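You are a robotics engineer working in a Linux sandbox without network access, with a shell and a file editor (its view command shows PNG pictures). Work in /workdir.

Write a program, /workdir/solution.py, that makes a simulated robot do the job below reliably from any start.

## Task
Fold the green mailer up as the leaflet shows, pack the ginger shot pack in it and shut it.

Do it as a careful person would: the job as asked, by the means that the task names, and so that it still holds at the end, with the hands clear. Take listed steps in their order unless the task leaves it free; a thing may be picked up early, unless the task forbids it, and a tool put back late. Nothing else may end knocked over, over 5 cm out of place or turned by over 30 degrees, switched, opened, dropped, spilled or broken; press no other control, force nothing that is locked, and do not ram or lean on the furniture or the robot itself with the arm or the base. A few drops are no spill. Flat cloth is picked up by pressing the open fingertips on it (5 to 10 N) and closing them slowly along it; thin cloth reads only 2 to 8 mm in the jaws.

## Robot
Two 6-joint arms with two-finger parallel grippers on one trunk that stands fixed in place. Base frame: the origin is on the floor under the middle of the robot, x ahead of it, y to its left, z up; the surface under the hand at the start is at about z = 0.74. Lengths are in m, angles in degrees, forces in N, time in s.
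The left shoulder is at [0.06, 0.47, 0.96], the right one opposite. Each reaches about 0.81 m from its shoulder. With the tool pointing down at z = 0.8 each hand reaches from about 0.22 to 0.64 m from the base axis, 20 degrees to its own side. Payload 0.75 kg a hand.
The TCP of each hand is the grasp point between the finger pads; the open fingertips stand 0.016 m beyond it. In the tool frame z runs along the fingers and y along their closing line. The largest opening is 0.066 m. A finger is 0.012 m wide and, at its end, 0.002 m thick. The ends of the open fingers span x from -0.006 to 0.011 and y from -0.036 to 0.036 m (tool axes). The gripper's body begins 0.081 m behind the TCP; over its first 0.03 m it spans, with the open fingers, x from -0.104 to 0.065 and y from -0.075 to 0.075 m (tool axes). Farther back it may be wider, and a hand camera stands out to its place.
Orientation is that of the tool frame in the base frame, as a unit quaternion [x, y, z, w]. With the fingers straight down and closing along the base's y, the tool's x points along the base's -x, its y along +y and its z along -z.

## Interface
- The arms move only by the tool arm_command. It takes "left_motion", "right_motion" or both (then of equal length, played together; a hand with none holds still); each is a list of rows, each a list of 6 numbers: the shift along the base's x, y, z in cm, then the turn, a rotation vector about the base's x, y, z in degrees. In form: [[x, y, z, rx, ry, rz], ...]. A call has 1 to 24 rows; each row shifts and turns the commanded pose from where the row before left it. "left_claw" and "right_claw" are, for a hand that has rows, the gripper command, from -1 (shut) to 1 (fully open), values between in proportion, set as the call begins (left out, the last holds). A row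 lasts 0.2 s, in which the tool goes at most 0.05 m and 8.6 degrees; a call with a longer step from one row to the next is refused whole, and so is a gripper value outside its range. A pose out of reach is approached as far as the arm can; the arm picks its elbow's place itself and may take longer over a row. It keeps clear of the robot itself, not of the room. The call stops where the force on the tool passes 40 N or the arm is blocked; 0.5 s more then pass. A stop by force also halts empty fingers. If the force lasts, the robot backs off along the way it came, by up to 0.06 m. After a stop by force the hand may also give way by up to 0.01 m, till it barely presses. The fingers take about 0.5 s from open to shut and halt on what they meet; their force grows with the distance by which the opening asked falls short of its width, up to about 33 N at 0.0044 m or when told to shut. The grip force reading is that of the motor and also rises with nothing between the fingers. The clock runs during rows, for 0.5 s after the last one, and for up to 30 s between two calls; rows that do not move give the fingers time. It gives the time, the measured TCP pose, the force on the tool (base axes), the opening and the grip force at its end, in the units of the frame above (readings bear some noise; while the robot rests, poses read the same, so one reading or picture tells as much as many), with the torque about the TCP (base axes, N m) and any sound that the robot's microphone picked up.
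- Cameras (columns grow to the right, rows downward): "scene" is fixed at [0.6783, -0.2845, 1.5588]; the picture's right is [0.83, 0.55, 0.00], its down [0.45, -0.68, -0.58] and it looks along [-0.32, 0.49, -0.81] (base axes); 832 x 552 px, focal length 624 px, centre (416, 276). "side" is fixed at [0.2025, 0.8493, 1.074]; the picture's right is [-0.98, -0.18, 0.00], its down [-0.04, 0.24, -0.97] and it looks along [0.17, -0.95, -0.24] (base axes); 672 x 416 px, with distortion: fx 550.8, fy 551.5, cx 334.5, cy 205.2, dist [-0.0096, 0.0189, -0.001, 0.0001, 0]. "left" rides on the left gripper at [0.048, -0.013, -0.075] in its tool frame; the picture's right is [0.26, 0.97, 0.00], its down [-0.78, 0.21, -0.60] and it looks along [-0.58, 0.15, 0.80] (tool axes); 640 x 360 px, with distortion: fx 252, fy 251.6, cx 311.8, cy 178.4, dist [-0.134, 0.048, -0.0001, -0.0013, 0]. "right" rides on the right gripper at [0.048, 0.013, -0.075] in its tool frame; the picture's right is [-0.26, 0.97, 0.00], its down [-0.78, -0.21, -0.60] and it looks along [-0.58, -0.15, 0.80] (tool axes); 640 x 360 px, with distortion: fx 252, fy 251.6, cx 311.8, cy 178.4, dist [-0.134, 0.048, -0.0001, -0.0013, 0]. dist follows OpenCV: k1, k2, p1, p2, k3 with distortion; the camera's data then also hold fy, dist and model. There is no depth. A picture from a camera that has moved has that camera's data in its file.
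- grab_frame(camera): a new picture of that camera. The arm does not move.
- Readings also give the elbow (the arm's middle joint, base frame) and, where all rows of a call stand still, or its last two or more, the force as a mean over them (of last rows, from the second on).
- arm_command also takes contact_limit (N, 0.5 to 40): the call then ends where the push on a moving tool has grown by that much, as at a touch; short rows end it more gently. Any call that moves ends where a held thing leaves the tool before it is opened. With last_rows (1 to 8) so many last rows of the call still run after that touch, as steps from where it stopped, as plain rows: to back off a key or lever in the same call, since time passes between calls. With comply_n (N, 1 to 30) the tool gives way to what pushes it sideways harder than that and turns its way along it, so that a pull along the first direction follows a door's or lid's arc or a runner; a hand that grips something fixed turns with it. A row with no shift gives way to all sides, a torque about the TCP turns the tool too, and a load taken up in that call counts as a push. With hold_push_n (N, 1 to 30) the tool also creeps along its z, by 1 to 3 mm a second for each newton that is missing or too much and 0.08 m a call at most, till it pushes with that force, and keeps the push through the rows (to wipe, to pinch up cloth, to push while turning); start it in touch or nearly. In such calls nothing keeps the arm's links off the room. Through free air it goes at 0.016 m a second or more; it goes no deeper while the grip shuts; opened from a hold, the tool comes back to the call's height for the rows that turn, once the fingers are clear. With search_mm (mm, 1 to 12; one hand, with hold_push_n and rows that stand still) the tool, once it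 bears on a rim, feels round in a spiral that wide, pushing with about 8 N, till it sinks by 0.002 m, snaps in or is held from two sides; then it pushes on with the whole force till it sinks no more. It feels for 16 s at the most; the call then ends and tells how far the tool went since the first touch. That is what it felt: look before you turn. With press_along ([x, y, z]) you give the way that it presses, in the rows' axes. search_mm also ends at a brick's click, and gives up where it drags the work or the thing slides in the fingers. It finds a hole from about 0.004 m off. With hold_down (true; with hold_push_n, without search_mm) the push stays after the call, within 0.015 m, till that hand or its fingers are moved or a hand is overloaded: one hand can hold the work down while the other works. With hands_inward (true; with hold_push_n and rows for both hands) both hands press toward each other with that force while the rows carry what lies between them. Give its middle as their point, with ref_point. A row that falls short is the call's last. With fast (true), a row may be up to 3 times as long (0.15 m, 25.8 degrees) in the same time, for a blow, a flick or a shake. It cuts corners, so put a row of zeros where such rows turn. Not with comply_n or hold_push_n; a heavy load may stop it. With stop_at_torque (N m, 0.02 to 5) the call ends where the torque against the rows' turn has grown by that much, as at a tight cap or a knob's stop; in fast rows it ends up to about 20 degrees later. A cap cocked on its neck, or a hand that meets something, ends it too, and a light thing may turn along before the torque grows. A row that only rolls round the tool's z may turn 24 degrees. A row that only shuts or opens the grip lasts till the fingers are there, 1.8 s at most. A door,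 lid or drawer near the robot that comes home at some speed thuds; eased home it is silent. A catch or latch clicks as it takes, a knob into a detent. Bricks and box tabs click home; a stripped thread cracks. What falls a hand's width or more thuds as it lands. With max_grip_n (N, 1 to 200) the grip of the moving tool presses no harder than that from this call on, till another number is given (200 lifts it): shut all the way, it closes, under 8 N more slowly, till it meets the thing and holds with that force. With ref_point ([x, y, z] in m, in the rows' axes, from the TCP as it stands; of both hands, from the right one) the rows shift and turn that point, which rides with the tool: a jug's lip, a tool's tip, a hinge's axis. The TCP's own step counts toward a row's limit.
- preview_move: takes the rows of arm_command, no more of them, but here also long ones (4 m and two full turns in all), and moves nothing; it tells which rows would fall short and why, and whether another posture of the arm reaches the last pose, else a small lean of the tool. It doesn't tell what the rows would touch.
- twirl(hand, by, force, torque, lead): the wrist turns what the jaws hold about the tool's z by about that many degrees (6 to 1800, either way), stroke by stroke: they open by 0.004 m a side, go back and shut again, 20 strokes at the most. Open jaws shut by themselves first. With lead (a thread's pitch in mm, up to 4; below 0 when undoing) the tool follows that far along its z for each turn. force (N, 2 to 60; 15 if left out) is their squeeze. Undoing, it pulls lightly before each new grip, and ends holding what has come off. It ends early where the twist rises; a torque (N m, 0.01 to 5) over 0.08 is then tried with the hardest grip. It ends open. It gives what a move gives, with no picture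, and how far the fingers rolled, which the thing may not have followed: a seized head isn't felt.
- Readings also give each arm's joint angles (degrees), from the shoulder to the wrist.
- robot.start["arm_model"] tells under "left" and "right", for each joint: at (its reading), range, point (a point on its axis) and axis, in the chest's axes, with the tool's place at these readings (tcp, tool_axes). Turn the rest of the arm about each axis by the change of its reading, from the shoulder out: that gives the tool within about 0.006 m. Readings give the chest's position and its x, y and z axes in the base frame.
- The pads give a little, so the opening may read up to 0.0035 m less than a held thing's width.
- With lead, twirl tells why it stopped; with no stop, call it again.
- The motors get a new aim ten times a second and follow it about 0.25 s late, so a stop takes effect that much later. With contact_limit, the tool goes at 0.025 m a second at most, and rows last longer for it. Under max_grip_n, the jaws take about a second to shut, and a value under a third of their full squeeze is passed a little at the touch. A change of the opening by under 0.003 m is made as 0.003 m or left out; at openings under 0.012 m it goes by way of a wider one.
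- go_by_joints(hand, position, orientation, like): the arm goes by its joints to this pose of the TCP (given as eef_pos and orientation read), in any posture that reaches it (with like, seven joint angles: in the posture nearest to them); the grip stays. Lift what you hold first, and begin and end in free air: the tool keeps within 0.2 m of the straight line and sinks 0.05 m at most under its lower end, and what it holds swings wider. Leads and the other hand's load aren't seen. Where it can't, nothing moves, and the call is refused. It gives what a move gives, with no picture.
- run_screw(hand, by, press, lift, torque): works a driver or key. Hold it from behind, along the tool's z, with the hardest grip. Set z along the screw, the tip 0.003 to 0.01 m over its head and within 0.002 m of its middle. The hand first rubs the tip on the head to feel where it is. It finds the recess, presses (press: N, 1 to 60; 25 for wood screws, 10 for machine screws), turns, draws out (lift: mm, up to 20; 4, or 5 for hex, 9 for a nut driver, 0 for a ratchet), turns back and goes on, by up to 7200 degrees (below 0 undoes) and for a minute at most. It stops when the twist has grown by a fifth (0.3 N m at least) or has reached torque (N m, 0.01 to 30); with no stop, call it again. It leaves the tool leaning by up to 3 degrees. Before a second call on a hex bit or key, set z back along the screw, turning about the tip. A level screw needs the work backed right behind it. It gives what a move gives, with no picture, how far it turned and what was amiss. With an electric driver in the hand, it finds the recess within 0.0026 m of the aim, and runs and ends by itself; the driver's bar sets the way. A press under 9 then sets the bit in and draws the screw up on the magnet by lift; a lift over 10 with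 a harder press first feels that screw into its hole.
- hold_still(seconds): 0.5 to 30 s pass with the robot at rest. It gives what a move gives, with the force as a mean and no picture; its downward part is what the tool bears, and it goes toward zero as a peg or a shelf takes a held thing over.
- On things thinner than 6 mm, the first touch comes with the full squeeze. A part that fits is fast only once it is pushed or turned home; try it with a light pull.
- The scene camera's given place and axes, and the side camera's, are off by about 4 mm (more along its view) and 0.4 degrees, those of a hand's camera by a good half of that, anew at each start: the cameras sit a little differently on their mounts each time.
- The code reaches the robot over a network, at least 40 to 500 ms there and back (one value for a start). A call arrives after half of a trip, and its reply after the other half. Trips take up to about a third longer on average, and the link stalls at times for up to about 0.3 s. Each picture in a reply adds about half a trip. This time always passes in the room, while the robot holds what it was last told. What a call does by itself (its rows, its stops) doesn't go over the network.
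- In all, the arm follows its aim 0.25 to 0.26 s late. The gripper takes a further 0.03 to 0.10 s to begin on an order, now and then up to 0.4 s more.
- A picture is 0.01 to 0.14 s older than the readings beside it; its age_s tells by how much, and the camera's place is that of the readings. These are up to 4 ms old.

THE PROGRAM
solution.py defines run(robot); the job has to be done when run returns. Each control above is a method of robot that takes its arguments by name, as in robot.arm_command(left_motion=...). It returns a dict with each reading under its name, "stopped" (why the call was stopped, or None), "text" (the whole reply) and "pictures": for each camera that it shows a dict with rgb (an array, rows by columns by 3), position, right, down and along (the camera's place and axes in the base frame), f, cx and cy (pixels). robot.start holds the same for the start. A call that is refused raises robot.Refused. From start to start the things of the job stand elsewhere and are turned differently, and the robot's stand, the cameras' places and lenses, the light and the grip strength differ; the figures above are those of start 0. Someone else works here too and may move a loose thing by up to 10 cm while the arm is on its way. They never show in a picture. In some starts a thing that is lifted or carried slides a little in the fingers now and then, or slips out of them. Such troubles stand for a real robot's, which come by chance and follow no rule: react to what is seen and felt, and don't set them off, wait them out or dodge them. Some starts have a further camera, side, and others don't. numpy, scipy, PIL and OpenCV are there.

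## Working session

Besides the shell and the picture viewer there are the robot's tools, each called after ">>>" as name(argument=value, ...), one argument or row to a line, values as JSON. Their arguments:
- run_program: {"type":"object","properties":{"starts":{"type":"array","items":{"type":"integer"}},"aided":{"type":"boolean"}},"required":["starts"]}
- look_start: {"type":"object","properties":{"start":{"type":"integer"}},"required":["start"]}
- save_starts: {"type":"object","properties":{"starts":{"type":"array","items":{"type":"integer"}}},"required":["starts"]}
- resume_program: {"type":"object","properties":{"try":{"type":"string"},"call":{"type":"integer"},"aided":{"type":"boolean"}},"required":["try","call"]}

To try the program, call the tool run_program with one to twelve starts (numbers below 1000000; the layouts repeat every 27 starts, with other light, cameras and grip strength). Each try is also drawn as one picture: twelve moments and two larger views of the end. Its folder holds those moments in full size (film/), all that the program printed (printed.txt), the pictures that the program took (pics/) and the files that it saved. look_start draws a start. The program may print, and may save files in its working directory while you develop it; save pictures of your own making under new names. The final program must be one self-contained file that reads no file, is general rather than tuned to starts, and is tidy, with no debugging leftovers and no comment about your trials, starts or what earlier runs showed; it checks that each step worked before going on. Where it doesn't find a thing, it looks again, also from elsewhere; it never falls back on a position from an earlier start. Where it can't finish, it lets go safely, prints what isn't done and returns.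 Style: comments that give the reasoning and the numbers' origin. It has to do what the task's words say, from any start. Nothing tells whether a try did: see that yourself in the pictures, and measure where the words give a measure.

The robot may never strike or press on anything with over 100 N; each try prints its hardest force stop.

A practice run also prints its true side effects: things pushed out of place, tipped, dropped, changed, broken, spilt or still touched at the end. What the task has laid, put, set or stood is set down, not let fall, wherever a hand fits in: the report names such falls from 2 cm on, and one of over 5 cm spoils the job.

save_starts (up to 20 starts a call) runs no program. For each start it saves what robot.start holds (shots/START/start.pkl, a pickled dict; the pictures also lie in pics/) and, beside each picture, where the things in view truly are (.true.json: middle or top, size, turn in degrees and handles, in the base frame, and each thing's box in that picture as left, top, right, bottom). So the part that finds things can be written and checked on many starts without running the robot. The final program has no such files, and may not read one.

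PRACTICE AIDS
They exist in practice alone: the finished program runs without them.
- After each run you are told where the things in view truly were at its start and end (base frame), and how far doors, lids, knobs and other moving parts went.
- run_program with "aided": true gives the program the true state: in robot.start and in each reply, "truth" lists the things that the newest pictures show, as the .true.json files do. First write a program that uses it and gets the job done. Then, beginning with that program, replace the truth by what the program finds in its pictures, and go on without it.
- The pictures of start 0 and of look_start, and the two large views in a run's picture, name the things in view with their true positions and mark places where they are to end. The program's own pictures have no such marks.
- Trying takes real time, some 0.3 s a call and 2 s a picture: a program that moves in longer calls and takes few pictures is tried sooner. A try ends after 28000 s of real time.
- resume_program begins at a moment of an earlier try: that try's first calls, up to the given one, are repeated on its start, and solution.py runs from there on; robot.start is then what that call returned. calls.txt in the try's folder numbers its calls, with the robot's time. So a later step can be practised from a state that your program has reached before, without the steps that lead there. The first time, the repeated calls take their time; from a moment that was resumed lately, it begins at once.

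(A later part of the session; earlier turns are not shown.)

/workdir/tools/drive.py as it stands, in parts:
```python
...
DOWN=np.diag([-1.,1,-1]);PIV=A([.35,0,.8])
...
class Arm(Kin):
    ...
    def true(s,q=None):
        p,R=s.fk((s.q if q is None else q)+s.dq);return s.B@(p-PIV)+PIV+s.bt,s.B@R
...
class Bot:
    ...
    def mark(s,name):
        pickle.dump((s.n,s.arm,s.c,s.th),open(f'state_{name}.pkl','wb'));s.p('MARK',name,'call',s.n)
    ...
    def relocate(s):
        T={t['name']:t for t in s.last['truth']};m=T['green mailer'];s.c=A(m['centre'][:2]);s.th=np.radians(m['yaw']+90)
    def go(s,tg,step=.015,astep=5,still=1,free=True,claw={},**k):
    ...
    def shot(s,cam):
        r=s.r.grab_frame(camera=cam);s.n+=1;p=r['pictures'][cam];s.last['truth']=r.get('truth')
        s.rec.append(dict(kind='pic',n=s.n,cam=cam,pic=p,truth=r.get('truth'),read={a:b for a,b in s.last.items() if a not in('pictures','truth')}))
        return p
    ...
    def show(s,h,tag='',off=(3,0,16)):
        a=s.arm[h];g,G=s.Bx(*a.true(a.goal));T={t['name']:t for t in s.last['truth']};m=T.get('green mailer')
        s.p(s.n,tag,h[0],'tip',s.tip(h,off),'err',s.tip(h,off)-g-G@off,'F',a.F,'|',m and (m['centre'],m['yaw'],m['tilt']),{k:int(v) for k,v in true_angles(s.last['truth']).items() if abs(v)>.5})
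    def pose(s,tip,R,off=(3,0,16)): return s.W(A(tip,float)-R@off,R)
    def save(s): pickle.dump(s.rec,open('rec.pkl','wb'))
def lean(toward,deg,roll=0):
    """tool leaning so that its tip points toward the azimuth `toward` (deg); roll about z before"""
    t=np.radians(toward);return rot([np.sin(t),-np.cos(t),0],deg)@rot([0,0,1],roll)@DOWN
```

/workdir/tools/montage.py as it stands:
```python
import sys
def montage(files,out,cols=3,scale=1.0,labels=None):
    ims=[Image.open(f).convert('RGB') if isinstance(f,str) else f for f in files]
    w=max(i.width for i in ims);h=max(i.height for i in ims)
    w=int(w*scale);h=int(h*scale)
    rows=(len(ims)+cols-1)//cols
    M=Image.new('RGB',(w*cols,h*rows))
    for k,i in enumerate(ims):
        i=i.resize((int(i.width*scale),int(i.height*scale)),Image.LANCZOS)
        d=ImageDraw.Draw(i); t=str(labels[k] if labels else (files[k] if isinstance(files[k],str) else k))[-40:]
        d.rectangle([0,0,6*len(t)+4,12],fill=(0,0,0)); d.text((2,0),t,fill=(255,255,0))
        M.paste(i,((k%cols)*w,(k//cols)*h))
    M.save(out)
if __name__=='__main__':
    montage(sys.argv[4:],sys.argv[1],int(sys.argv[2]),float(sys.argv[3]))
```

View /workdir/view/a.png

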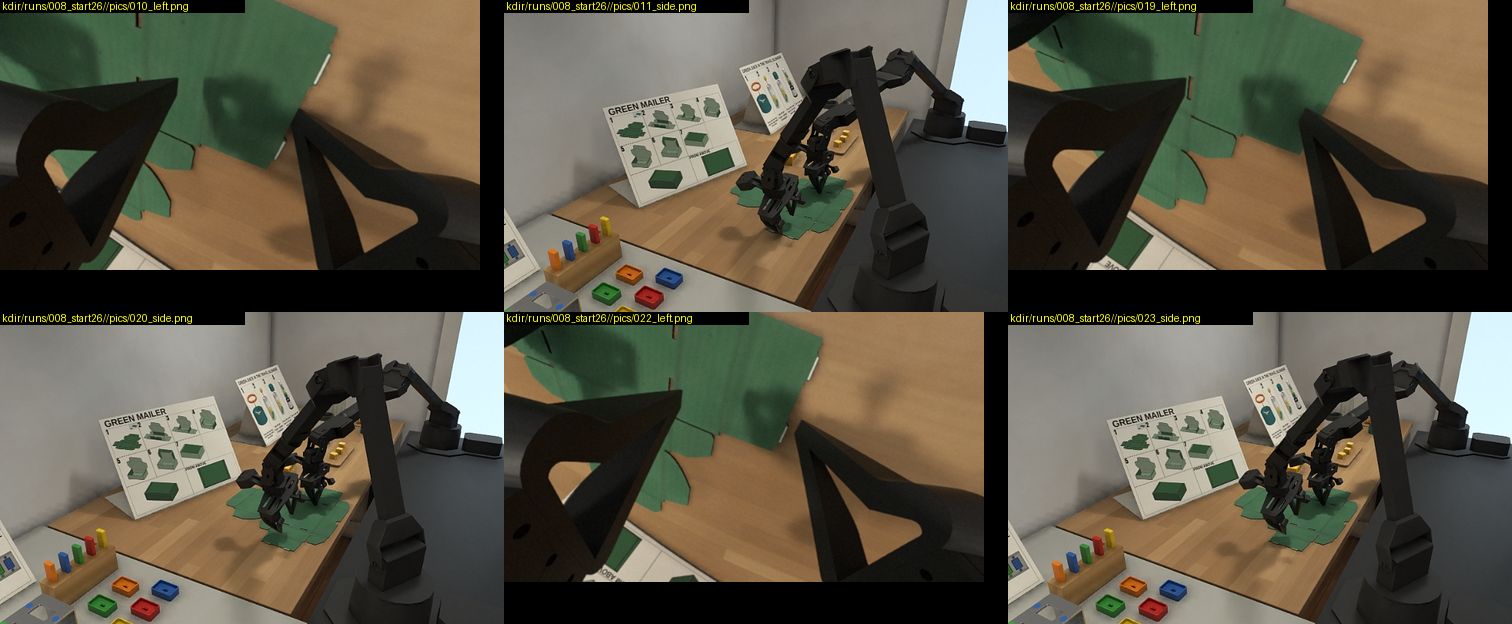

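```bash
cd /workdir; ls; ls runs | tail -20; cat tools/drive.py; cat solution.py
```

```text
calib.pkl
pics
runs
shots
solution.py
start0
tools
view
003_start0
004_start26
005_start16
005_start26
006_start26
007_start26
008_start26
import numpy as np, pickle
from scipy.spatial.transform import Rotation as Rot, Slerp
from kin import *
from model import true_angles
from common import flat_pose
np.set_printoptions(precision=1,suppress=True,linewidth=200)
A=np.array
def rot(axis,deg): a=np.asarray(axis,float); return rodr(a/np.linalg.norm(a),np.radians(deg))
def expm(v): return Rot.from_rotvec(v).as_matrix()
def logm(R): return Rot.from_matrix(R).as_rotvec()
DOWN=np.diag([-1.,1,-1]);PIV=A([.35,0,.8])
CAL={26:{'left':([-0.94,0.12,-0.39,4.33,-1.57,-1.13],[-0.47,-2.43,-0.99],[-0.24,0.19,0.01],[-4.65,4.71,2.39],[-0.52,-0.32,0.32]),
'right':([0.72,0.03,-0.38,-2.08,0.13,-1.09],[0.36,0.12,0.29],[-0.28,-0.04,-0.01],[-1.79,-0.46,-2.],[-0.42,-0.23,-0.05])}}
STIFF=A([160,290,290,90,140,40.])
class Arm(Kin):
    def __init__(s,start,h,cal):
        super().__init__(start,h);s.h=h
        s.dq=np.radians(cal[0]);s.bt=A(cal[3])/1000;s.B=expm(np.radians(cal[4]))
        s.q=s.q0.copy();s.read(start);s.cmd=pread(start,h);s.goal=s.q.copy()
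        # drive state: dp, dr, sag gains, bands, local bias
        s.x=np.r_[np.zeros(6),np.radians([0,.2,.1,.9,.6,.6]),np.radians([.12,1.15,.36,.12,.2,.2]),np.zeros(6)]
        s.P=np.diag(np.r_[np.zeros(6),np.radians([.001,.05,.15,.5,.5,.5]),np.radians([.03,.15,.1,.05,.08,.08]),np.radians([.05]*6)]**2)
        s.side=np.zeros(6);s.force=np.zeros(3);s.rebase()
    def rebase(s):
        """the robot's aim is unknown: guess that it holds the present pose"""
        s.cmd=s.fk(s.q);s.goal=s.q.copy();s.side[:]=0;s.force=np.zeros(3)
        p,R,Jm,_=s.fk(s.q,True);T=Jm.copy();T[3:]=R.T@T[3:]
        s.x[:6]=-T@(s.x[6:12]*s.grav(s.q)+s.x[18:])
        s.P[:6]=0;s.P[:,:6]=0;s.P[:6,:6]=T@np.diag((s.x[12:18]*1.0)**2)@T.T+np.diag([.003**2]*3+[.01**2]*3)
    def read(s,r):
        qj=qread(r,s.h);p,R=pread(r,s.h);a,B,Jm,_=s.fk(qj,True);w=A([1e4]*3+[1e3]*3)
        e=np.r_[p-a,logm(R@B.T)]*w;M=Jm*w[:,None];s.q=qj+np.linalg.solve(M.T@M+np.eye(6)*1500**2,M.T@e)
        s.F=A(r.get(s.h+'_mean force',r[s.h+'_contact_force']));s.width=r[s.h+'_width']
    def grav(s,q):
        p,R,Jm,P=s.fk(q,True);ax=Jm[3:].T
        m=A([0,.8,.35,.4,.15,.65]);X=A([P[0],(P[1]+P[2])/2,(P[2]+P[3])/2,(P[3]+P[4])/2,(P[4]+P[5])/2,p+R@[-.01,0,-.11]])
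        M=np.cumsum((m[:,None]*X)[::-1],0)[::-1]-np.cumsum(m[::-1])[::-1,None]*P
        return -9.8*(M[:,1]*ax[:,0]-M[:,0]*ax[:,1])
    def true(s,q=None):
        p,R=s.fk((s.q if q is None else q)+s.dq);return s.B@(p-PIV)+PIV+s.bt,s.B@R
    def solve(s,p,R,q): return s.ik(s.B.T@(p-s.bt-PIV)+PIV,s.B.T@R,q+s.dq)-s.dq
    def aim(s,q,side):
        push=s.fk(q,True)[2][:3].T@s.force/STIFF
        p,R=s.fk(q-s.x[6:12]*s.grav(q)-s.x[18:]+side*s.x[12:18]+push)
        return p-s.x[:3],R@expm(-s.x[3:6])
    def learn(s,moved):
        p,R,Jm,_=s.fk(s.goal,True);T=np.eye(6);T[3:,3:]=R
        H=np.hstack([np.linalg.solve(Jm,T),np.diag(s.grav(s.goal)),-np.diag(s.side),np.eye(6)])
        s.P[18:,18:]+=np.eye(6)*np.radians(.03)**2+np.eye(6)*min(moved,.6)*np.radians(.25)**2
        N=np.diag((np.radians(.05)+s.x[12:18]*(.06+(1-np.abs(s.side))*2))**2)
        K=s.P@H.T@np.linalg.inv(H@s.P@H.T+N);s.x=s.x+K@(s.q-s.goal);s.P=s.P-K@H@s.P
class Bot:
    def __init__(s,robot,st,state=None):
        s.r=robot;s.last=robot.start;s.log=open('log.txt','w');s.rec=[];s.n=0;s.marks={}
        s.arm={h:Arm(robot.start,h,CAL[st][h]) for h in('left','right')} if state is None else state[1]
        s.c,s.th=flat_pose({t['name']:t for t in robot.start['truth']}) if state is None else state[2:4]
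        if state: s.n=state[0]
    def p(s,*a): print(*a,file=s.log,flush=True)
    def mark(s,name):
        pickle.dump((s.n,s.arm,s.c,s.th),open(f'state_{name}.pkl','wb'));s.p('MARK',name,'call',s.n)
    def W(s,p,R=None):
        B=rodr((0,0,1),s.th);w=np.r_[s.c,.74]+B@A(p,float)/1000
        return w if R is None else (w,B@R)
    def Bx(s,p,R):
        B=rodr((0,0,1),s.th);return B.T@(p-np.r_[s.c,.74])*1000,B.T@R
    def relocate(s):
        T={t['name']:t for t in s.last['truth']};m=T['green mailer'];s.c=A(m['centre'][:2]);s.th=np.radians(m['yaw']+90)
    def go(s,tg,step=.015,astep=5,still=1,free=True,claw={},**k):
        tg={h:(v if isinstance(v,list) else [v]) for h,v in tg.items()}
        cur={h:s.arm[h].true(s.arm[h].goal) for h in tg};Q={h:[] for h in tg}
        for i in range(len(next(iter(tg.values())))):
            d={h:(tg[h][i][0]-cur[h][0],logm(tg[h][i][1]@cur[h][1].T)) for h in tg}
            n=max(1,*[int(np.ceil(max(np.linalg.norm(a)/step,np.degrees(np.linalg.norm(b))/astep))) for a,b in d.values()])
            for h in tg:
                a=s.arm[h]
                for j in range(1,n+1): Q[h].append(a.solve(cur[h][0]+d[h][0]*j/n,expm(d[h][1]*j/n)@cur[h][1],Q[h][-1] if Q[h] else a.goal))
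                cur[h]=tg[h][i]
        for h in tg:
            a=s.arm[h];q=A(Q[h])
            if (q<a.lim[:,0]+.02).any() or (q>a.lim[:,1]-.02).any() or np.abs(a.true(q[-1])[0]-cur[h][0]).max()>.001: raise RuntimeError(f'{h} out of range {np.degrees(q.min(0))} {np.degrees(q.max(0))}')
        return s.play(Q,still,free,claw,**k)
    def goq(s,tg,still=1,claw={}):
        q1={h:s.arm[h].solve(*tg[h],s.arm[h].solve(tg[h][0],DOWN,s.arm[h].q0)) for h in tg}
        n=int(max(np.degrees(np.abs(q1[h]-s.arm[h].goal))@[1,1.5,1,.7,.7,.7] for h in tg)/7)+1
        return s.play({h:list(np.linspace(s.arm[h].goal,q1[h],n+1)[1:]) for h in tg},still,True,claw)
    def play(s,Q,still=1,free=True,claw={},force={},**k):
        f0={h:s.arm[h].force for h in Q};f1={h:rodr((0,0,1),s.th)@force[h] if h in force else f0[h] for h in Q}
        N=len(next(iter(Q.values())));q0={h:s.arm[h].goal for h in Q};size=int(np.ceil((N+still)/np.ceil((N+still)/24)))
        Q={h:Q[h]+[Q[h][-1]]*still for h in Q}
        for i in range(0,N+still,size):
            args={}
            for h in Q:
                a=s.arm[h];rows=[]
                for j,q in enumerate(Q[h][i:i+size]):
                    a.force=f0[h]+(f1[h]-f0[h])*min(1,(i+j+1)/min(N,3))
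                    a.side=np.clip(a.side+(q-a.goal)/np.radians(.12),-1,1);a.goal=q
                    p,R=a.aim(q,a.side);rows.append([*((p-a.cmd[0])*100),*np.degrees(logm(R@a.cmd[1].T))]);a.cmd=(p,R)
                args[h+'_motion']=A(rows).round(5).tolist()
                if h in claw: args[h+'_claw']=claw[h]
            s.last=r=s.r.arm_command(**args,**k);s.n+=1
            for a in s.arm.values(): a.read(r)
            s.rec.append(dict(kind='move',n=s.n,args=args,goal={h:a.goal for h,a in s.arm.items()},read={a:b for a,b in r.items() if a!='pictures'}))
            for key,v in r.items():
                if any(w in key for w in('sound','reach','heard','clear','held')): s.p('  NOTE',s.n,key,v)
            if r['stopped']:
                s.p('STOP',s.n,r['stopped'])
                for h in Q: s.arm[h].rebase()
                return r
        for h in Q:
            if still and (free is True or free==h): s.arm[h].learn(np.abs(s.arm[h].goal-q0[h]).max())
        return r
    def shot(s,cam):
        r=s.r.grab_frame(camera=cam);s.n+=1;p=r['pictures'][cam];s.last['truth']=r.get('truth')
        s.rec.append(dict(kind='pic',n=s.n,cam=cam,pic=p,truth=r.get('truth'),read={a:b for a,b in s.last.items() if a not in('pictures','truth')}))
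        return p
    def tip(s,h,off=(3,0,16)):
        p,R=s.Bx(*s.arm[h].true());return p+R@off
    def show(s,h,tag='',off=(3,0,16)):
        a=s.arm[h];g,G=s.Bx(*a.true(a.goal));T={t['name']:t for t in s.last['truth']};m=T.get('green mailer')
        s.p(s.n,tag,h[0],'tip',s.tip(h,off),'err',s.tip(h,off)-g-G@off,'F',a.F,'|',m and (m['centre'],m['yaw'],m['tilt']),{k:int(v) for k,v in true_angles(s.last['truth']).items() if abs(v)>.5})
    def pose(s,tip,R,off=(3,0,16)): return s.W(A(tip,float)-R@off,R)
    def save(s): pickle.dump(s.rec,open('rec.pkl','wb'))
def lean(toward,deg,roll=0):
    """tool leaning so that its tip points toward the azimuth `toward` (deg); roll about z before"""
    t=np.radians(toward);return rot([np.sin(t),-np.cos(t),0],deg)@rot([0,0,1],roll)@DOWN
import sys; sys.path.insert(0,'/workdir/tools')
from drive import *
def run(robot):
    b=Bot(robot,26)
    try: main(b)
    finally: b.save()
def main(b):
    L,R_='left','right'
    RL=lean(-90,20);RR=DOWN;o=(3,33,16)
    b.go({L:b.pose([0,215,120],DOWN),R_:b.pose([0,-60,120],DOWN)},step=.03,claw={L:1,R_:-1});b.show(L);b.show(R_)
    b.go({L:b.pose([0,193,40],RL,o),R_:b.pose([0,-60,40],RR)});b.show(L,'',o);b.show(R_)
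    b.go({L:b.pose([0,193,15],RL,o),R_:b.pose([0,-60,15],RR)});b.show(L,'',o);b.show(R_)
    b.go({L:b.pose([0,193,6],RL,o),R_:b.pose([0,-60,6],RR)});b.show(L,'',o);b.show(R_)
    b.go({R_:b.pose([0,-60,3],RR)},free=False,force={R_:[0,0,-10]});b.show(R_)
    b.relocate()
    b.go({L:b.pose([0,192,1.],RL,o)},free=False,step=.003);b.show(L,'',o)
    b.go({L:b.pose([0,188,1.],RL,o)},free=False,step=.003,force={L:[0,-4,0]});b.show(L,'',o)
    b.shot('left');b.shot('side');b.mark('a')
    for a in(5,10,20,30,45):
        t=np.radians(a)
        b.go({L:b.pose([0,143.1+44.6*np.cos(t),1.4+44.6*np.sin(t)],RL,o)},free=False,step=.003,force={L:[0,-4*np.cos(t),-4*np.sin(t)]});b.show(L,a,o)
    b.shot('left');b.shot('side')
    b.go({L:b.pose([0,195,40],RL,o)},free=False,force={L:[0,0,0]});b.show(L,'rel',o);b.show(R_)
    b.shot('left');b.shot('side');b.mark('b')
```

```bash
cd /workdir; cat tools/model.py; cat tools/kin.py; cat tools/flatfit.py; cat tools/last.sh; cat tools/common.py
```

```text
import numpy as np, cv2
from kin import rodr
def _sym(half): return half+[(x,-y) for x,y in half[::-1]]
PANELS={}  # name: (parent, pivot, axis, outline)  flat coordinates in mm
PANELS['base']=(None,(0,0),(0,0),_sym([(52.5,88.2),(-52.5,88.2)]))
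PANELS['front']=('base',(-52.5,0),(0,1),_sym([(-52.5,85),(-100.3,85),(-100.3,10.5),(-92.8,7.5),(-89.8,0.01)]))
PANELS['back']=('base',(52.5,0),(0,-1),_sym([(100.6,85),(52.5,85)]))
PANELS['lid']=('back',(100.6,0),(0,-1),_sym([(202.3,77.2),(100.6,77.2)]))
PANELS['tuck']=('lid',(202.3,0),(0,-1),_sym([(244.2,52),(242.7,60),(238.3,66.5),(232,70.8),(224,72.4),(202.3,72.4)]))
for n,s in(('L',1),('R',-1)):
    m=lambda P,sx=1:[(x*sx,y*s) for x,y in P]
    ear=[(98,85),(96,108.5),(81.7,132.6),(59,132.6),(56,129),(56,85)]
    PANELS['bear'+n]=('back',(0,85*s),(s,0),m(ear))
    PANELS['fear'+n]=('front',(0,85*s),(s,0),m(ear,-1))
    PANELS['outer'+n]=('base',(0,88.2*s),(s,0),m([(53.5,88.2),(53.5,136.2),(-53.5,136.2),(-53.5,88.2)]))
    PANELS['top'+n]=('outer'+n,(0,136.2*s),(s,0),m([(50.3,136.2),(49.8,143.1),(-49.8,143.1),(-50.3,136.2)]))
    PANELS['inner'+n]=('top'+n,(0,143.1*s),(s,0),m([(49.8,143.1),(46.3,187.7),(-46.3,187.7),(-49.8,143.1)]))
    PANELS['wing'+n]=('lid',(0,77.2*s),(s,0),m([(194.7,77.2),(180.9,115.4),(146,115.4),(125.4,104),(112.7,94.6),(105.2,84.5),(102,77.2)]))
ZH=1.4
def frames(ang):
    F={}
    for k,(par,pv,ax,_) in PANELS.items():
        if par is None: F[k]=(np.eye(3),np.zeros(3));continue
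        R0,t0=F[par];R=rodr((*ax,0),np.radians(ang.get(k,0)));c=np.array([*pv,ZH])
        F[k]=(R0@R,R0@(c-R@c)+t0)
    return F
def polys(ang,z=ZH):
    F=frames(ang);return {k:np.c_[np.array(v[3]),np.full(len(v[3]),z)]@F[k][0].T+F[k][1] for k,v in PANELS.items()}
TN={'front':'front wall','back':'back wall','lid':'lid','tuck':'tuck flap'}
for n,w in(('L','left'),('R','right')):
    TN.update({'bear'+n:w+' back ear','fear'+n:w+' front ear','outer'+n:w+' outer wall','top'+n:w+' wall top','inner'+n:w+' inner wall','wing'+n:w+' lid wing'})
def true_angles(things):
    T={t['name']:t for t in things};return {k:T['green mailer '+v]['now'] for k,v in TN.items() if 'green mailer '+v in T}
def draw(img,cam,c,th,ang,project,col=(255,255,0)):
    R=rodr((0,0,1),th)
    for k,P in polys(ang).items():
        P=np.vstack([np.linspace(a,b,6) for a,b in zip(P,np.roll(P,-1,0))])/1000@R.T+np.r_[c[:2],.74]
        d=P-cam['position'];ok=(d@cam['along'])/np.linalg.norm(d,axis=1)>.5
        uv=project(cam,P)
        for i in range(len(P)-1):
            if ok[i] and ok[i+1]: cv2.line(img,tuple((uv[i]*8).astype(int).tolist()),tuple((uv[i+1]*8).astype(int).tolist()),col,1,cv2.LINE_AA,3)
import numpy as np
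from scipy.spatial.transform import Rotation as Rot
J=[0,1,3,4,5,6]
def rodr(a,t):
    K=np.array([[0,-a[2],a[1]],[a[2],0,-a[0]],[-a[1],a[0],0]]);return np.eye(3)+np.sin(t)*K+(1-np.cos(t))*K@K
class Kin:
    def __init__(s,start,h):
        m=start['arm_model'][h];c=np.array(start['chest position']);A=np.array(start['chest axes']).T
        s.q0=np.radians(np.array(m['at'])[J]);s.pt=np.array(m['point'])[J]@A.T+c;s.ax=np.array(m['axis'])[J]@A.T
        s.ax/=np.linalg.norm(s.ax,axis=1)[:,None]
        s.p0=A@np.array(m['tcp'])+c;s.R0=Rot.from_matrix(A@np.array(m['tool_axes']).T).as_matrix();s.lim=np.radians(np.array(m['range'])[J])
    def fk(s,q,full=False):
        R=np.eye(3);t=np.zeros(3);P=[];A=[]
        for i in range(6):
            P.append(R@s.pt[i]+t);A.append(R@s.ax[i])
            Ri=rodr(s.ax[i],q[i]-s.q0[i]);t=R@(s.pt[i]-Ri@s.pt[i])+t;R=R@Ri
        p=R@s.p0+t;Rt=R@s.R0
        if full:
            P=np.array(P);A=np.array(A);return p,Rt,np.vstack([np.cross(A,p-P).T,A.T]),P
        return p,Rt
    def ik(s,p,R,q=None,it=30):
        q=np.array(s.q0 if q is None else q)
        for i in range(it):
            a,B,Jm,_=s.fk(q,True);e=np.r_[p-a,Rot.from_matrix(R@B.T).as_rotvec()]
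            if np.abs(e).max()<1e-6: break
            d=np.linalg.solve(Jm.T@Jm+1e-5*np.eye(6),Jm.T@e);q=q+d*min(1,.4/np.abs(d).max())
        return q
def qread(r,h): return np.radians(np.array(r[h+'_joint angles'])[J])
def pread(r,h): return np.array(r[h+'_eef_pos']),Rot.from_quat(r[h+'_orientation']).as_matrix()
import numpy as np, cv2
from scipy.optimize import least_squares
from scipy.ndimage import map_coordinates, distance_transform_edt
from scipy.spatial.transform import Rotation as Rot
from model import *
RES=.25;X0,Y0=-200,-300
def make_sdf():
    im=np.zeros((int(560/RES),int(600/RES)),np.uint8)
    for k,v in PANELS.items():
        P=(np.array(v[3])-[X0,Y0])/RES;cv2.fillPoly(im,[np.round(P[:,::-1]*16).astype(np.int32)],1,cv2.LINE_8,4)
    for sx in(1,-1):
        for sy in(1,-1):
            P=(np.array([(16.5,78.7),(38.5,78.7),(38.5,84),(16.5,84)])*[sx,sy]-[X0,Y0])/RES;cv2.fillPoly(im,[np.round(P[:,::-1]*16).astype(np.int32)],0,cv2.LINE_8,4)
    return (distance_transform_edt(im==0)-distance_transform_edt(im==1))*RES
SDF=make_sdf()
def sdf(P): return map_coordinates(SDF,((P[:,:2]-[X0,Y0])/RES).T,order=1,mode='nearest')
def edges(rgb,step=2):
    f=cv2.GaussianBlur(rgb.astype(np.float32),(0,0),.8)
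    g=(f[...,1]-f[...,0])/(f[...,1]+f[...,0]+12)
    cs,_=cv2.findContours((g>.02).astype(np.uint8),cv2.RETR_LIST,cv2.CHAIN_APPROX_NONE)
    P=np.vstack([c[::step,0] for c in cs if len(c)>25]).astype(float)
    gs=cv2.GaussianBlur(g,(0,0),1.2);gx=cv2.Sobel(gs,cv2.CV_32F,1,0);gy=cv2.Sobel(gs,cv2.CV_32F,0,1)
    i=P[:,1].astype(int),P[:,0].astype(int);n=np.c_[gx[i],gy[i]];n/=np.linalg.norm(n,axis=1)[:,None]+1e-9
    t=np.arange(-4,4.1,.5);S=P[:,None]+n[:,None]*t[None,:,None]
    v=map_coordinates(g,[S[...,1],S[...,0]],order=1,mode='nearest')
    lo=v[:,:3].mean(1);hi=v[:,-3:].mean(1)
    ok=(lo<-.08)&(hi>.08)&(P>4).all(1)&(P[:,0]<rgb.shape[1]-5)&(P[:,1]<rgb.shape[0]-5)
    w=np.clip((v-lo[:,None])/(hi-lo+1e-9)[:,None],0,1);off=4.25-w.sum(1)*.5
    return (P+n*off[:,None])[ok],n[ok]
def rays(cam,uv):
    K=np.array([[cam['f'],0,cam['cx']],[0,cam.get('fy',cam['f']),cam['cy']],[0,0,1]])
    x=cv2.undistortPointsIter(uv[:,None].astype(float)+OFF,K,np.array(cam.get('dist',np.zeros(5)),float),None,None,(3,30,1e-8))[:,0]
    return np.c_[x,np.ones(len(x))]
OFF=0.5
def camRt(cam): return Rot.from_matrix(np.column_stack([cam['right'],cam['down'],cam['along']])).as_matrix(),np.array(cam['position'])
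def fitcam(cam,c,th,ztop=.743):
    uv,n=edges(cam['rgb']);r=rays(cam,uv);R0,t0=camRt(cam);B=rodr((0,0,1),th);c=np.r_[c[:2],ztop]
    def pts(x):
        R=Rot.from_rotvec(x[3:]).as_matrix()@R0;t=t0+x[:3];d=r@R.T;s=(ztop-t[2])/np.minimum(d[:,2],-1e-3)
        return (t+d*s[:,None]-c)@B*1000,s
    x=np.zeros(6)
    for gate,sc in((30,5),(12,2),(5,1),(3,.6)):
        P,s=pts(x);ok=np.abs(sdf(P))<gate;w=(.15/s)[ok]
        f=lambda x:np.r_[sdf(pts(x)[0][ok])*w,x[:3]/.01*sc,x[3:]/.06*sc]
        o=least_squares(f,x,loss='soft_l1' if gate>10 else 'cauchy',f_scale=sc,x_scale=[.01]*3+[.05]*3);x=o.x
    cov=np.linalg.inv(o.jac.T@o.jac)*.25
    return Rot.from_rotvec(x[3:]).as_matrix()@R0,t0+x[:3],ok.sum(),np.sqrt(np.mean(o.fun[:-6]**2)),cov,pts(x)[0][ok]
#!/bin/bash
# show the newest run's log and a montage of its pictures
d=$(ls -dt /workdir/runs/*/ | head -1); echo $d; cut -c1-260 $d/log.txt | tail -${1:-80}; tail -5 $d/printed.txt | cut -c1-300
f=$(ls $d/pics/*.png | grep -v /000_ | tail -${2:-12}); [ -n "$f" ] && python3 /workdir/tools/montage.py /workdir/view/a.png ${3:-3} ${4:-0.75} $f
import numpy as np, cv2, json, glob, pickle
def truth(s):
    T={}
    for f in glob.glob(f'/workdir/shots/{s}/pics/*.true.json'):
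        for t in json.load(open(f))['things']: T.setdefault(t['name'],t)
    return T
def start(s): return pickle.load(open(f'/workdir/shots/{s}/start.pkl','rb'))
def project(cam,P):
    d=np.asarray(P,float)-np.asarray(cam['position'])
    x=d@np.asarray(cam['right']);y=d@np.asarray(cam['down']);z=d@np.asarray(cam['along'])
    x=x/z;y=y/z
    if 'dist' in cam:
        k1,k2,p1,p2,k3=cam['dist'];r2=x*x+y*y;k=1+k1*r2+k2*r2*r2+k3*r2**3
        x,y=x*k+2*p1*x*y+p2*(r2+2*x*x),y*k+p1*(r2+2*y*y)+2*p2*x*y
    return np.stack([cam['f']*x+cam['cx'],cam.get('fy',cam['f'])*y+cam['cy']],-1)
FLAT={'':(0,0),' back wall':(76.5,0),' front wall':(-76.5,0),' lid':(151.5,0),' tuck flap':(222.9,0)}
for n,sg in(('left',1),('right',-1)):
    FLAT.update({f' {n} back ear':(75.2,107.5*sg),f' {n} front ear':(-75.2,107.5*sg),f' {n} inner wall':(0,166.6*sg),f' {n} lid wing':(152.8,94.1*sg),f' {n} outer wall':(0,112.4*sg),f' {n} wall top':(0,139.8*sg)})
def flat_pose(T):
    A=[];B=[]
    for k,v in FLAT.items():
        if 'green mailer'+k in T: A.append(np.array(v)/1000);B.append(T['green mailer'+k]['centre'][:2])
    A=np.array(A);B=np.array(B);a=A-A.mean(0);b=B-B.mean(0)
    th=np.arctan2((a[:,0]*b[:,1]-a[:,1]*b[:,0]).sum(),(a*b).sum())
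    R=np.array([[np.cos(th),-np.sin(th)],[np.sin(th),np.cos(th)]])
    return B.mean(0)-R@A.mean(0),th
```

View /workdir/start0/pics/000_scene.png

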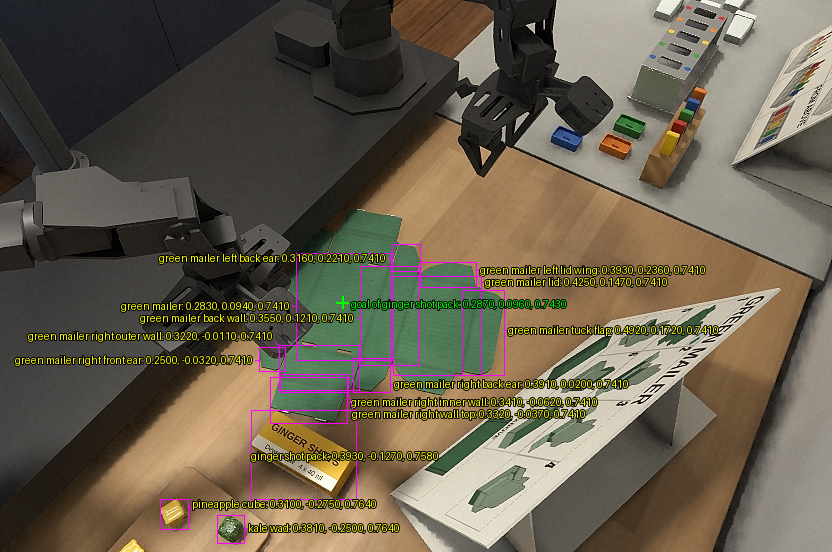

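```bash
cd /workdir; ls view | head -50; ls runs/008_start26 runs/008_start26/film runs/008_start26/pics; cat runs/008_start26/log.txt | cut -c1-250; cat runs/008_start26/printed.txt; python3 -c "
import json
d=json.load(open('shots/26/pics/000_scene.true.json'))
for t in d['things']: print(t)
"
```

```text
a.png
b.png
c.png
runs/008_start26:
calls.txt
film
film.png
log.txt
pics
printed.txt
rec.pkl
solution.py
state_a.pkl
state_b.pkl

runs/008_start26/film:
00_0s.png
01_0s.png
02_5s.png
03_5s.png
04_11s.png
05_11s.png
06_16s.png
07_16s.png
08_22s.png
09_22s.png
10_26s.png
11_26s.png

runs/008_start26/pics:
000_left.json
000_left.png
000_right.json
000_right.png
000_scene.json
000_scene.png
000_side.json
000_side.png
010_left.json
010_left.png
011_side.json
011_side.png
019_left.json
019_left.png
020_side.json
020_side.png
022_left.json
022_left.png
023_side.json
023_side.png
1  l tip [ -0.6 216.5 118.6] err [-0.6  1.5 -1.4] F [-0.9  0.3  2.5] | ([0.358, 0.054, 0.741], -93.0, 0) {}
1  r tip [ -0.3 -61.5 117.4] err [-0.3 -1.5 -2.6] F [-3.1 -6.  -0.9] | ([0.358, 0.054, 0.741], -93.0, 0) {}
2  l tip [  1.2 192.7  38.3] err [ 1.2 -0.3 -1.7] F [ 0.9 -0.7  1.8] | ([0.358, 0.054, 0.741], -93.0, 0) {}
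2  r tip [  0.8 -58.9  41.1] err [0.8 1.1 1.1] F [0.6 0.2 1.1] | ([0.358, 0.054, 0.741], -93.0, 0) {}
3  l tip [ -0.5 192.6  13.4] err [-0.5 -0.4 -1.6] F [0.5 0.7 1.3] | ([0.358, 0.054, 0.741], -93.0, 0) {}
3  r tip [ -0.3 -60.3  13.4] err [-0.3 -0.3 -1.6] F [-0.4 -0.2  1.8] | ([0.358, 0.054, 0.741], -93.0, 0) {}
4  l tip [ -0.5 192.7   4.9] err [-0.5 -0.3 -1.1] F [0.4 0.7 2.6] | ([0.358, 0.054, 0.741], -93.0, 0) {}
4  r tip [ -3.4 -62.3   3.6] err [-3.4 -2.3 -2.4] F [-1.8 -4.6 -0.2] | ([0.358, 0.054, 0.741], -93.0, 0) {}
5  r tip [ -3.  -61.6   3.5] err [-3.  -1.6  0.5] F [-6.  -8.4 15.1] | ([0.358, 0.055, 0.741], -93.0, 0) {}
6  l tip [  0.4 191.7   1. ] err [ 0.4 -0.3 -0. ] F [-2.6  1.8  1.7] | ([0.358, 0.055, 0.741], -93.0, 0) {}
7  l tip [  0.8 189.1   0.8] err [ 0.8  1.1 -0.2] F [-1.3  8.1  2.4] | ([0.358, 0.055, 0.741], -93.0, 0) {}
MARK a call 9
10 5 l tip [  0.8 188.7   5.6] err [0.8 1.2 0.3] F [ 0.1  6.6 -3.1] | ([0.358, 0.055, 0.741], -93.0, 0) {'outerL': 1, 'topL': 1, 'innerL': 1}
11 10 l tip [  1.1 188.5   8.9] err [ 1.1  1.4 -0.2] F [-0.6  6.9 -2.4] | ([0.358, 0.055, 0.741], -93.0, 0) {'outerL': 2, 'topL': 2, 'innerL': 2}
12 20 l tip [  1.1 187.2  16.7] err [1.1 2.2 0.1] F [ 0.4  7.  -2.7] | ([0.359, 0.055, 0.741], -93.0, 0) {'outerL': 3, 'topL': 6, 'innerL': 6}
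13 30 l tip [  0.7 178.8  24.9] err [ 0.7 -3.   1.2] F [ 0.4 -0.6 -2.8] | ([0.359, 0.055, 0.741], -93.0, 0) {}
14 45 l tip [ -1.  172.2  32.6] err [-1.  -2.4 -0.4] F [ 0.   0.2 -3.1] | ([0.359, 0.055, 0.741], -93.0, 0) {}
17 rel l tip [ -0.1 194.2  41.2] err [-0.1 -0.8  1.2] F [ 3.5 -1.6 -2.1] | ([0.359, 0.055, 0.741], -93.0, 0) {}
17  r tip [ -2.1 -61.8   3.3] err [-2.4 -1.   0.3] F [-4.5 -6.7 15.3] | ([0.359, 0.055, 0.741], -93.0, 0) {}
MARK b call 19
{'name': 'green mailer', 'centre': [0.358, 0.054, 0.741], 'size': [0.176, 0.105, 0.003], 'yaw': -93.0, 'tilt': 0, 'foot_top_z': [0.74, 0.743], 'box': [432, 307, 516, 422]}
{'name': 'ginger shot pack', 'centre': [0.537, -0.212, 0.758], 'size': [0.125, 0.054, 0.036], 'yaw': 97.0, 'tilt': 0, 'foot_top_z': [0.74, 0.776], 'box': [363, 175, 397, 244]}
{'name': 'green mailer inside', 'top': [0.362, 0.054, 0.743], 'size': [0.132, 0.078], 'yaw': -93.0}
{'name': 'kale wad', 'centre': [0.481, -0.35, 0.764], 'size': [0.023, 0.023, 0.023], 'yaw': -85.0, 'tilt': 0, 'foot_top_z': [0.752, 0.775], 'box': [415, 144, 429, 160]}
{'name': 'pineapple cube', 'centre': [0.41, -0.375, 0.764], 'size': [0.023, 0.023, 0.023], 'yaw': -111.0, 'tilt': 0, 'foot_top_z': [0.752, 0.775], 'box': [454, 135, 470, 155]}
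{'name': 'green mailer right inner wall', 'centre': [0.35, -0.112, 0.741], 'handles': [[0.349, -0.128, 0.741]], 'moves': 'turns', 'axis': [-1.0, 0.05, 0.0], 'pivot': [0.351, -0.089, 0.741], 'now': 0.0, 'shut_open': [90.0, 0.0], 'box': [455, 255, 516, 286]}
{'name': 'green mailer right wall top', 'centre': [0.351, -0.085, 0.741], 'moves': 'turns', 'axis': [-1.0, 0.05, 0.0], 'pivot': [0.352, -0.082, 0.741], 'now': 0.0, 'shut_open': [90.0, 0.0], 'box': [454, 279, 516, 290]}
{'name': 'kale wad', 'centre': [0.477, -0.407, 0.764], 'size': [0.023, 0.023, 0.023], 'yaw': -98.0, 'tilt': 0, 'foot_top_z': [0.752, 0.775], 'box': [420, 122, 434, 138]}
{'name': 'pineapple cube', 'centre': [0.405, -0.435, 0.764], 'size': [0.023, 0.023, 0.023], 'yaw': -97.0, 'tilt': 0, 'foot_top_z': [0.752, 0.775], 'box': [459, 114, 474, 132]}
{'name': 'green mailer right back ear', 'centre': [0.428, -0.057, 0.741], 'handles': [[0.423, -0.074, 0.741]], 'moves': 'turns', 'axis': [-1.0, 0.05, 0.0], 'pivot': [0.431, -0.034, 0.741], 'now': 0.0, 'shut_open': [90.0, 0.0], 'box': [420, 281, 450, 308]}
{'name': 'green mailer right outer wall', 'centre': [0.353, -0.058, 0.741], 'moves': 'turns', 'axis': [-1.0, 0.05, 0.0], 'pivot': [0.354, -0.034, 0.741], 'now': 0.0, 'shut_open': [90.0, 0.0], 'box': [448, 281, 519, 315]}
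{'name': 'green mailer front wall', 'centre': [0.282, 0.058, 0.741], 'moves': 'turns', 'axis': [0.05, 1.0, 0.0], 'pivot': [0.306, 0.057, 0.741], 'now': 0.0, 'shut_open': [90.0, 0.0], 'box': [507, 317, 547, 425]}
{'name': 'small chopping board', 'centre': [0.445, -0.435, 0.746], 'size': [0.23, 0.15, 0.012], 'yaw': -90.0, 'tilt': 0, 'foot_top_z': [0.74, 0.752], 'box': [400, 85, 487, 177]}
{'name': 'green mailer left front ear', 'centre': [0.288, 0.165, 0.741], 'handles': [[0.293, 0.183, 0.741]], 'moves': 'turns', 'axis': [1.0, -0.05, 0.0], 'pivot': [0.285, 0.143, 0.741], 'now': -0.0, 'shut_open': [90.0, 0.0], 'box': [507, 420, 540, 456]}
{'name': 'green mailer right lid wing', 'centre': [0.506, -0.047, 0.741], 'handles': [[0.517, -0.061, 0.741]], 'moves': 'turns', 'axis': [-1.0, 0.05, 0.0], 'pivot': [0.504, -0.03, 0.741], 'now': 0.0, 'shut_open': [90.0, 0.0], 'box': [358, 282, 415, 308]}
{'name': 'green mailer right front ear', 'centre': [0.278, -0.05, 0.741], 'handles': [[0.281, -0.068, 0.741]], 'moves': 'turns', 'axis': [-1.0, 0.05, 0.0], 'pivot': [0.277, -0.027, 0.741], 'now': -0.0, 'shut_open': [90.0, 0.0], 'box': [518, 292, 545, 321]}
```

```bash
cd /workdir; cat > solution.py <<'EOF'
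import sys; sys.path.insert(0,'/workdir/tools')
from drive import *
def run(robot):
    b=Bot(robot,26)
    try: main(b)
    finally: b.save()
def main(b):
    L,R_='left','right'
    RL=lean(-90,10);RR=lean(60,20);o=(3,33,16);X=-70
    b.go({L:b.pose([X,160,120],DOWN),R_:b.pose([X,-70,120],DOWN)},step=.03,claw={L:1,R_:-1})
    for z in(40,15,6): b.go({L:b.pose([X,138,z],RL,o),R_:b.pose([X,-70,z],RR)})
    b.go({R_:b.pose([X,-70,3],RR)},free=False,force={R_:[0,0,-10]});b.show(R_)
    b.relocate()
    b.go({L:b.pose([X,136,0.3],RL,o)},free=False,step=.003);b.show(L,'',o)
    b.go({L:b.pose([X,133,0.3],RL,o)},free=False,step=.003,force={L:[0,-4,0]});b.show(L,'',o)
    b.mark('a')
    def arc(a,r=47.6,e=-1.): t=np.radians(a);return [X,85+r*np.cos(t)-e*np.sin(t),1.4+r*np.sin(t)+e*np.cos(t)]
    for a in(5,10,15,20,25,30,37,45):
        t=np.radians(a)
        b.go({L:b.pose(arc(a),RL,o)},free=False,step=.003,still=0,force={L:[0,-4*np.cos(t),-4*np.sin(t)]});b.show(L,a,o)
    b.shot('left');b.shot('side')
    b.go({L:b.pose([X,145,35],RL,o)},free=False,force={L:[0,0,0]});b.show(L,'rel',o);b.show(R_)
    b.shot('left');b.shot('side');b.mark('b')
EOF
```

```text
(no output)
```

>>> run_program(
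  starts=[26],
  aided=true,
)

```text
start 26: the program ran to its end; ended at 27 s after 20 calls; force stops 0; side effects: gift front is still touched; picture: runs/009_start26/film.png
truly, at the start (base frame, m): green mailer middle [0.358, 0.054, 0.741], turned -93.0 degrees; ginger shot pack middle [0.537, -0.212, 0.758], turned 97.0 degrees; green mailer inside top [0.362, 0.054, 0.743], turned -93.0 degrees; kale wad middle [0.481, -0.35, 0.764], turned -85.0 degrees; pineapple cube middle [0.41, -0.375, 0.764], turned -111.0 degrees; green mailer right inner wall middle [0.35, -0.112, 0.741], turned to 0.0 degrees (shut 90.0, open 0.0); green mailer right wall top middle [0.351, -0.085, 0.741], turned to 0.0 degrees (shut 90.0, open 0.0); kale wad middle [0.477, -0.407, 0.764], turned -98.0 degrees; pineapple cube middle [0.405, -0.435, 0.764], turned -97.0 degrees; green mailer right back ear middle [0.428, -0.057, 0.741], turned to 0.0 degrees (shut 90.0, open 0.0); green mailer right outer wall middle [0.353, -0.058, 0.741], turned to 0.0 degrees (shut 90.0, open 0.0); green mailer front wall middle [0.282, 0.058, 0.741], turned to 0.0 degrees (shut 90.0, open 0.0); small chopping board middle [0.445, -0.435, 0.746], turned -90.0 degrees; green mailer left front ear middle [0.288, 0.165, 0.741], turned to -0.0 degrees (shut 90.0, open 0.0); green mailer right lid wing middle [0.506, -0.047, 0.741], turned to 0.0 degrees (shut 90.0, open 0.0); green mailer right front ear middle [0.278, -0.05, 0.741], turned to -0.0 degrees (shut 90.0, open 0.0)
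truly, at the end (base frame, m): green mailer middle [0.358, 0.054, 0.742], turned -93.0 degrees; ginger shot pack middle [0.537, -0.212, 0.758], turned 97.0 degrees; green mailer inside top [0.362, 0.054, 0.743], turned -93.0 degrees; green mailer right front ear middle [0.278, -0.05, 0.742], turned to 0.0 degrees (shut 90.0, open 0.0); green mailer left front ear middle [0.289, 0.165, 0.745], turned to 8.1 degrees (shut 90.0, open 0.0); green mailer front wall middle [0.282, 0.058, 0.742], turned to -0.0 degrees (shut 90.0, open 0.0); green mailer right outer wall middle [0.353, -0.059, 0.742], turned to 0.0 degrees (shut 90.0, open 0.0); green mailer left outer wall middle [0.364, 0.166, 0.742], turned to -0.0 degrees (shut 90.0, open 0.0); green mailer left wall top middle [0.366, 0.194, 0.742], turned to -0.0 degrees (shut 90.0, open 0.0); green mailer right wall top middle [0.351, -0.086, 0.742], turned to -0.0 degrees (shut 90.0, open 0.0); green mailer left inner wall middle [0.367, 0.22, 0.742], turned to -0.0 degrees (shut 90.0, open 0.0); green mailer right inner wall middle [0.35, -0.113, 0.742], turned to -0.0 degrees (shut 90.0, open 0.0); green mailer right back ear middle [0.428, -0.057, 0.742], turned to 0.0 degrees (shut 90.0, open 0.0); green mailer left back ear middle [0.439, 0.157, 0.742], turned to -0.0 degrees (shut 90.0, open 0.0); green mailer back wall middle [0.435, 0.05, 0.742], turned to -0.0 degrees (shut 90.0, open 0.0); green mailer right lid wing middle [0.506, -0.048, 0.742], turned to 0.0 degrees (shut 90.0, open 0.0)
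truly, parts that move: green mailer right inner wall turns from 90 (shut) to 0 (open) degrees: 0 at the start, 0 to 0 on the way, -0 at the end; green mailer right wall top turns from 90 (shut) to 0 (open) degrees: 0 at the start, 0 to 0 on the way, -0 at the end; green mailer right back ear turns from 90 (shut) to 0 (open) degrees: 0 at the start, 0 to 0 on the way, 0 at the end; green mailer right outer wall turns from 90 (shut) to 0 (open) degrees: 0 at the start, 0 to 0 on the way, 0 at the end; green mailer front wall turns from 90 (shut) to 0 (open) degrees: 0 at the start, 0 to 0 on the way, -0 at the end; green mailer left front ear turns from 90 (shut) to 0 (open) degrees: -0 at the start, -0 to 25.5 on the way, 8.1 at the end; green mailer right lid wing turns from 90 (shut) to 0 (open) degrees: 0 at the start, 0 to 0 on the way, 0 at the end; green mailer right front ear turns from 90 (shut) to 0 (open) degrees: -0 at the start, -0 to -0 on the way, 0 at the end
```

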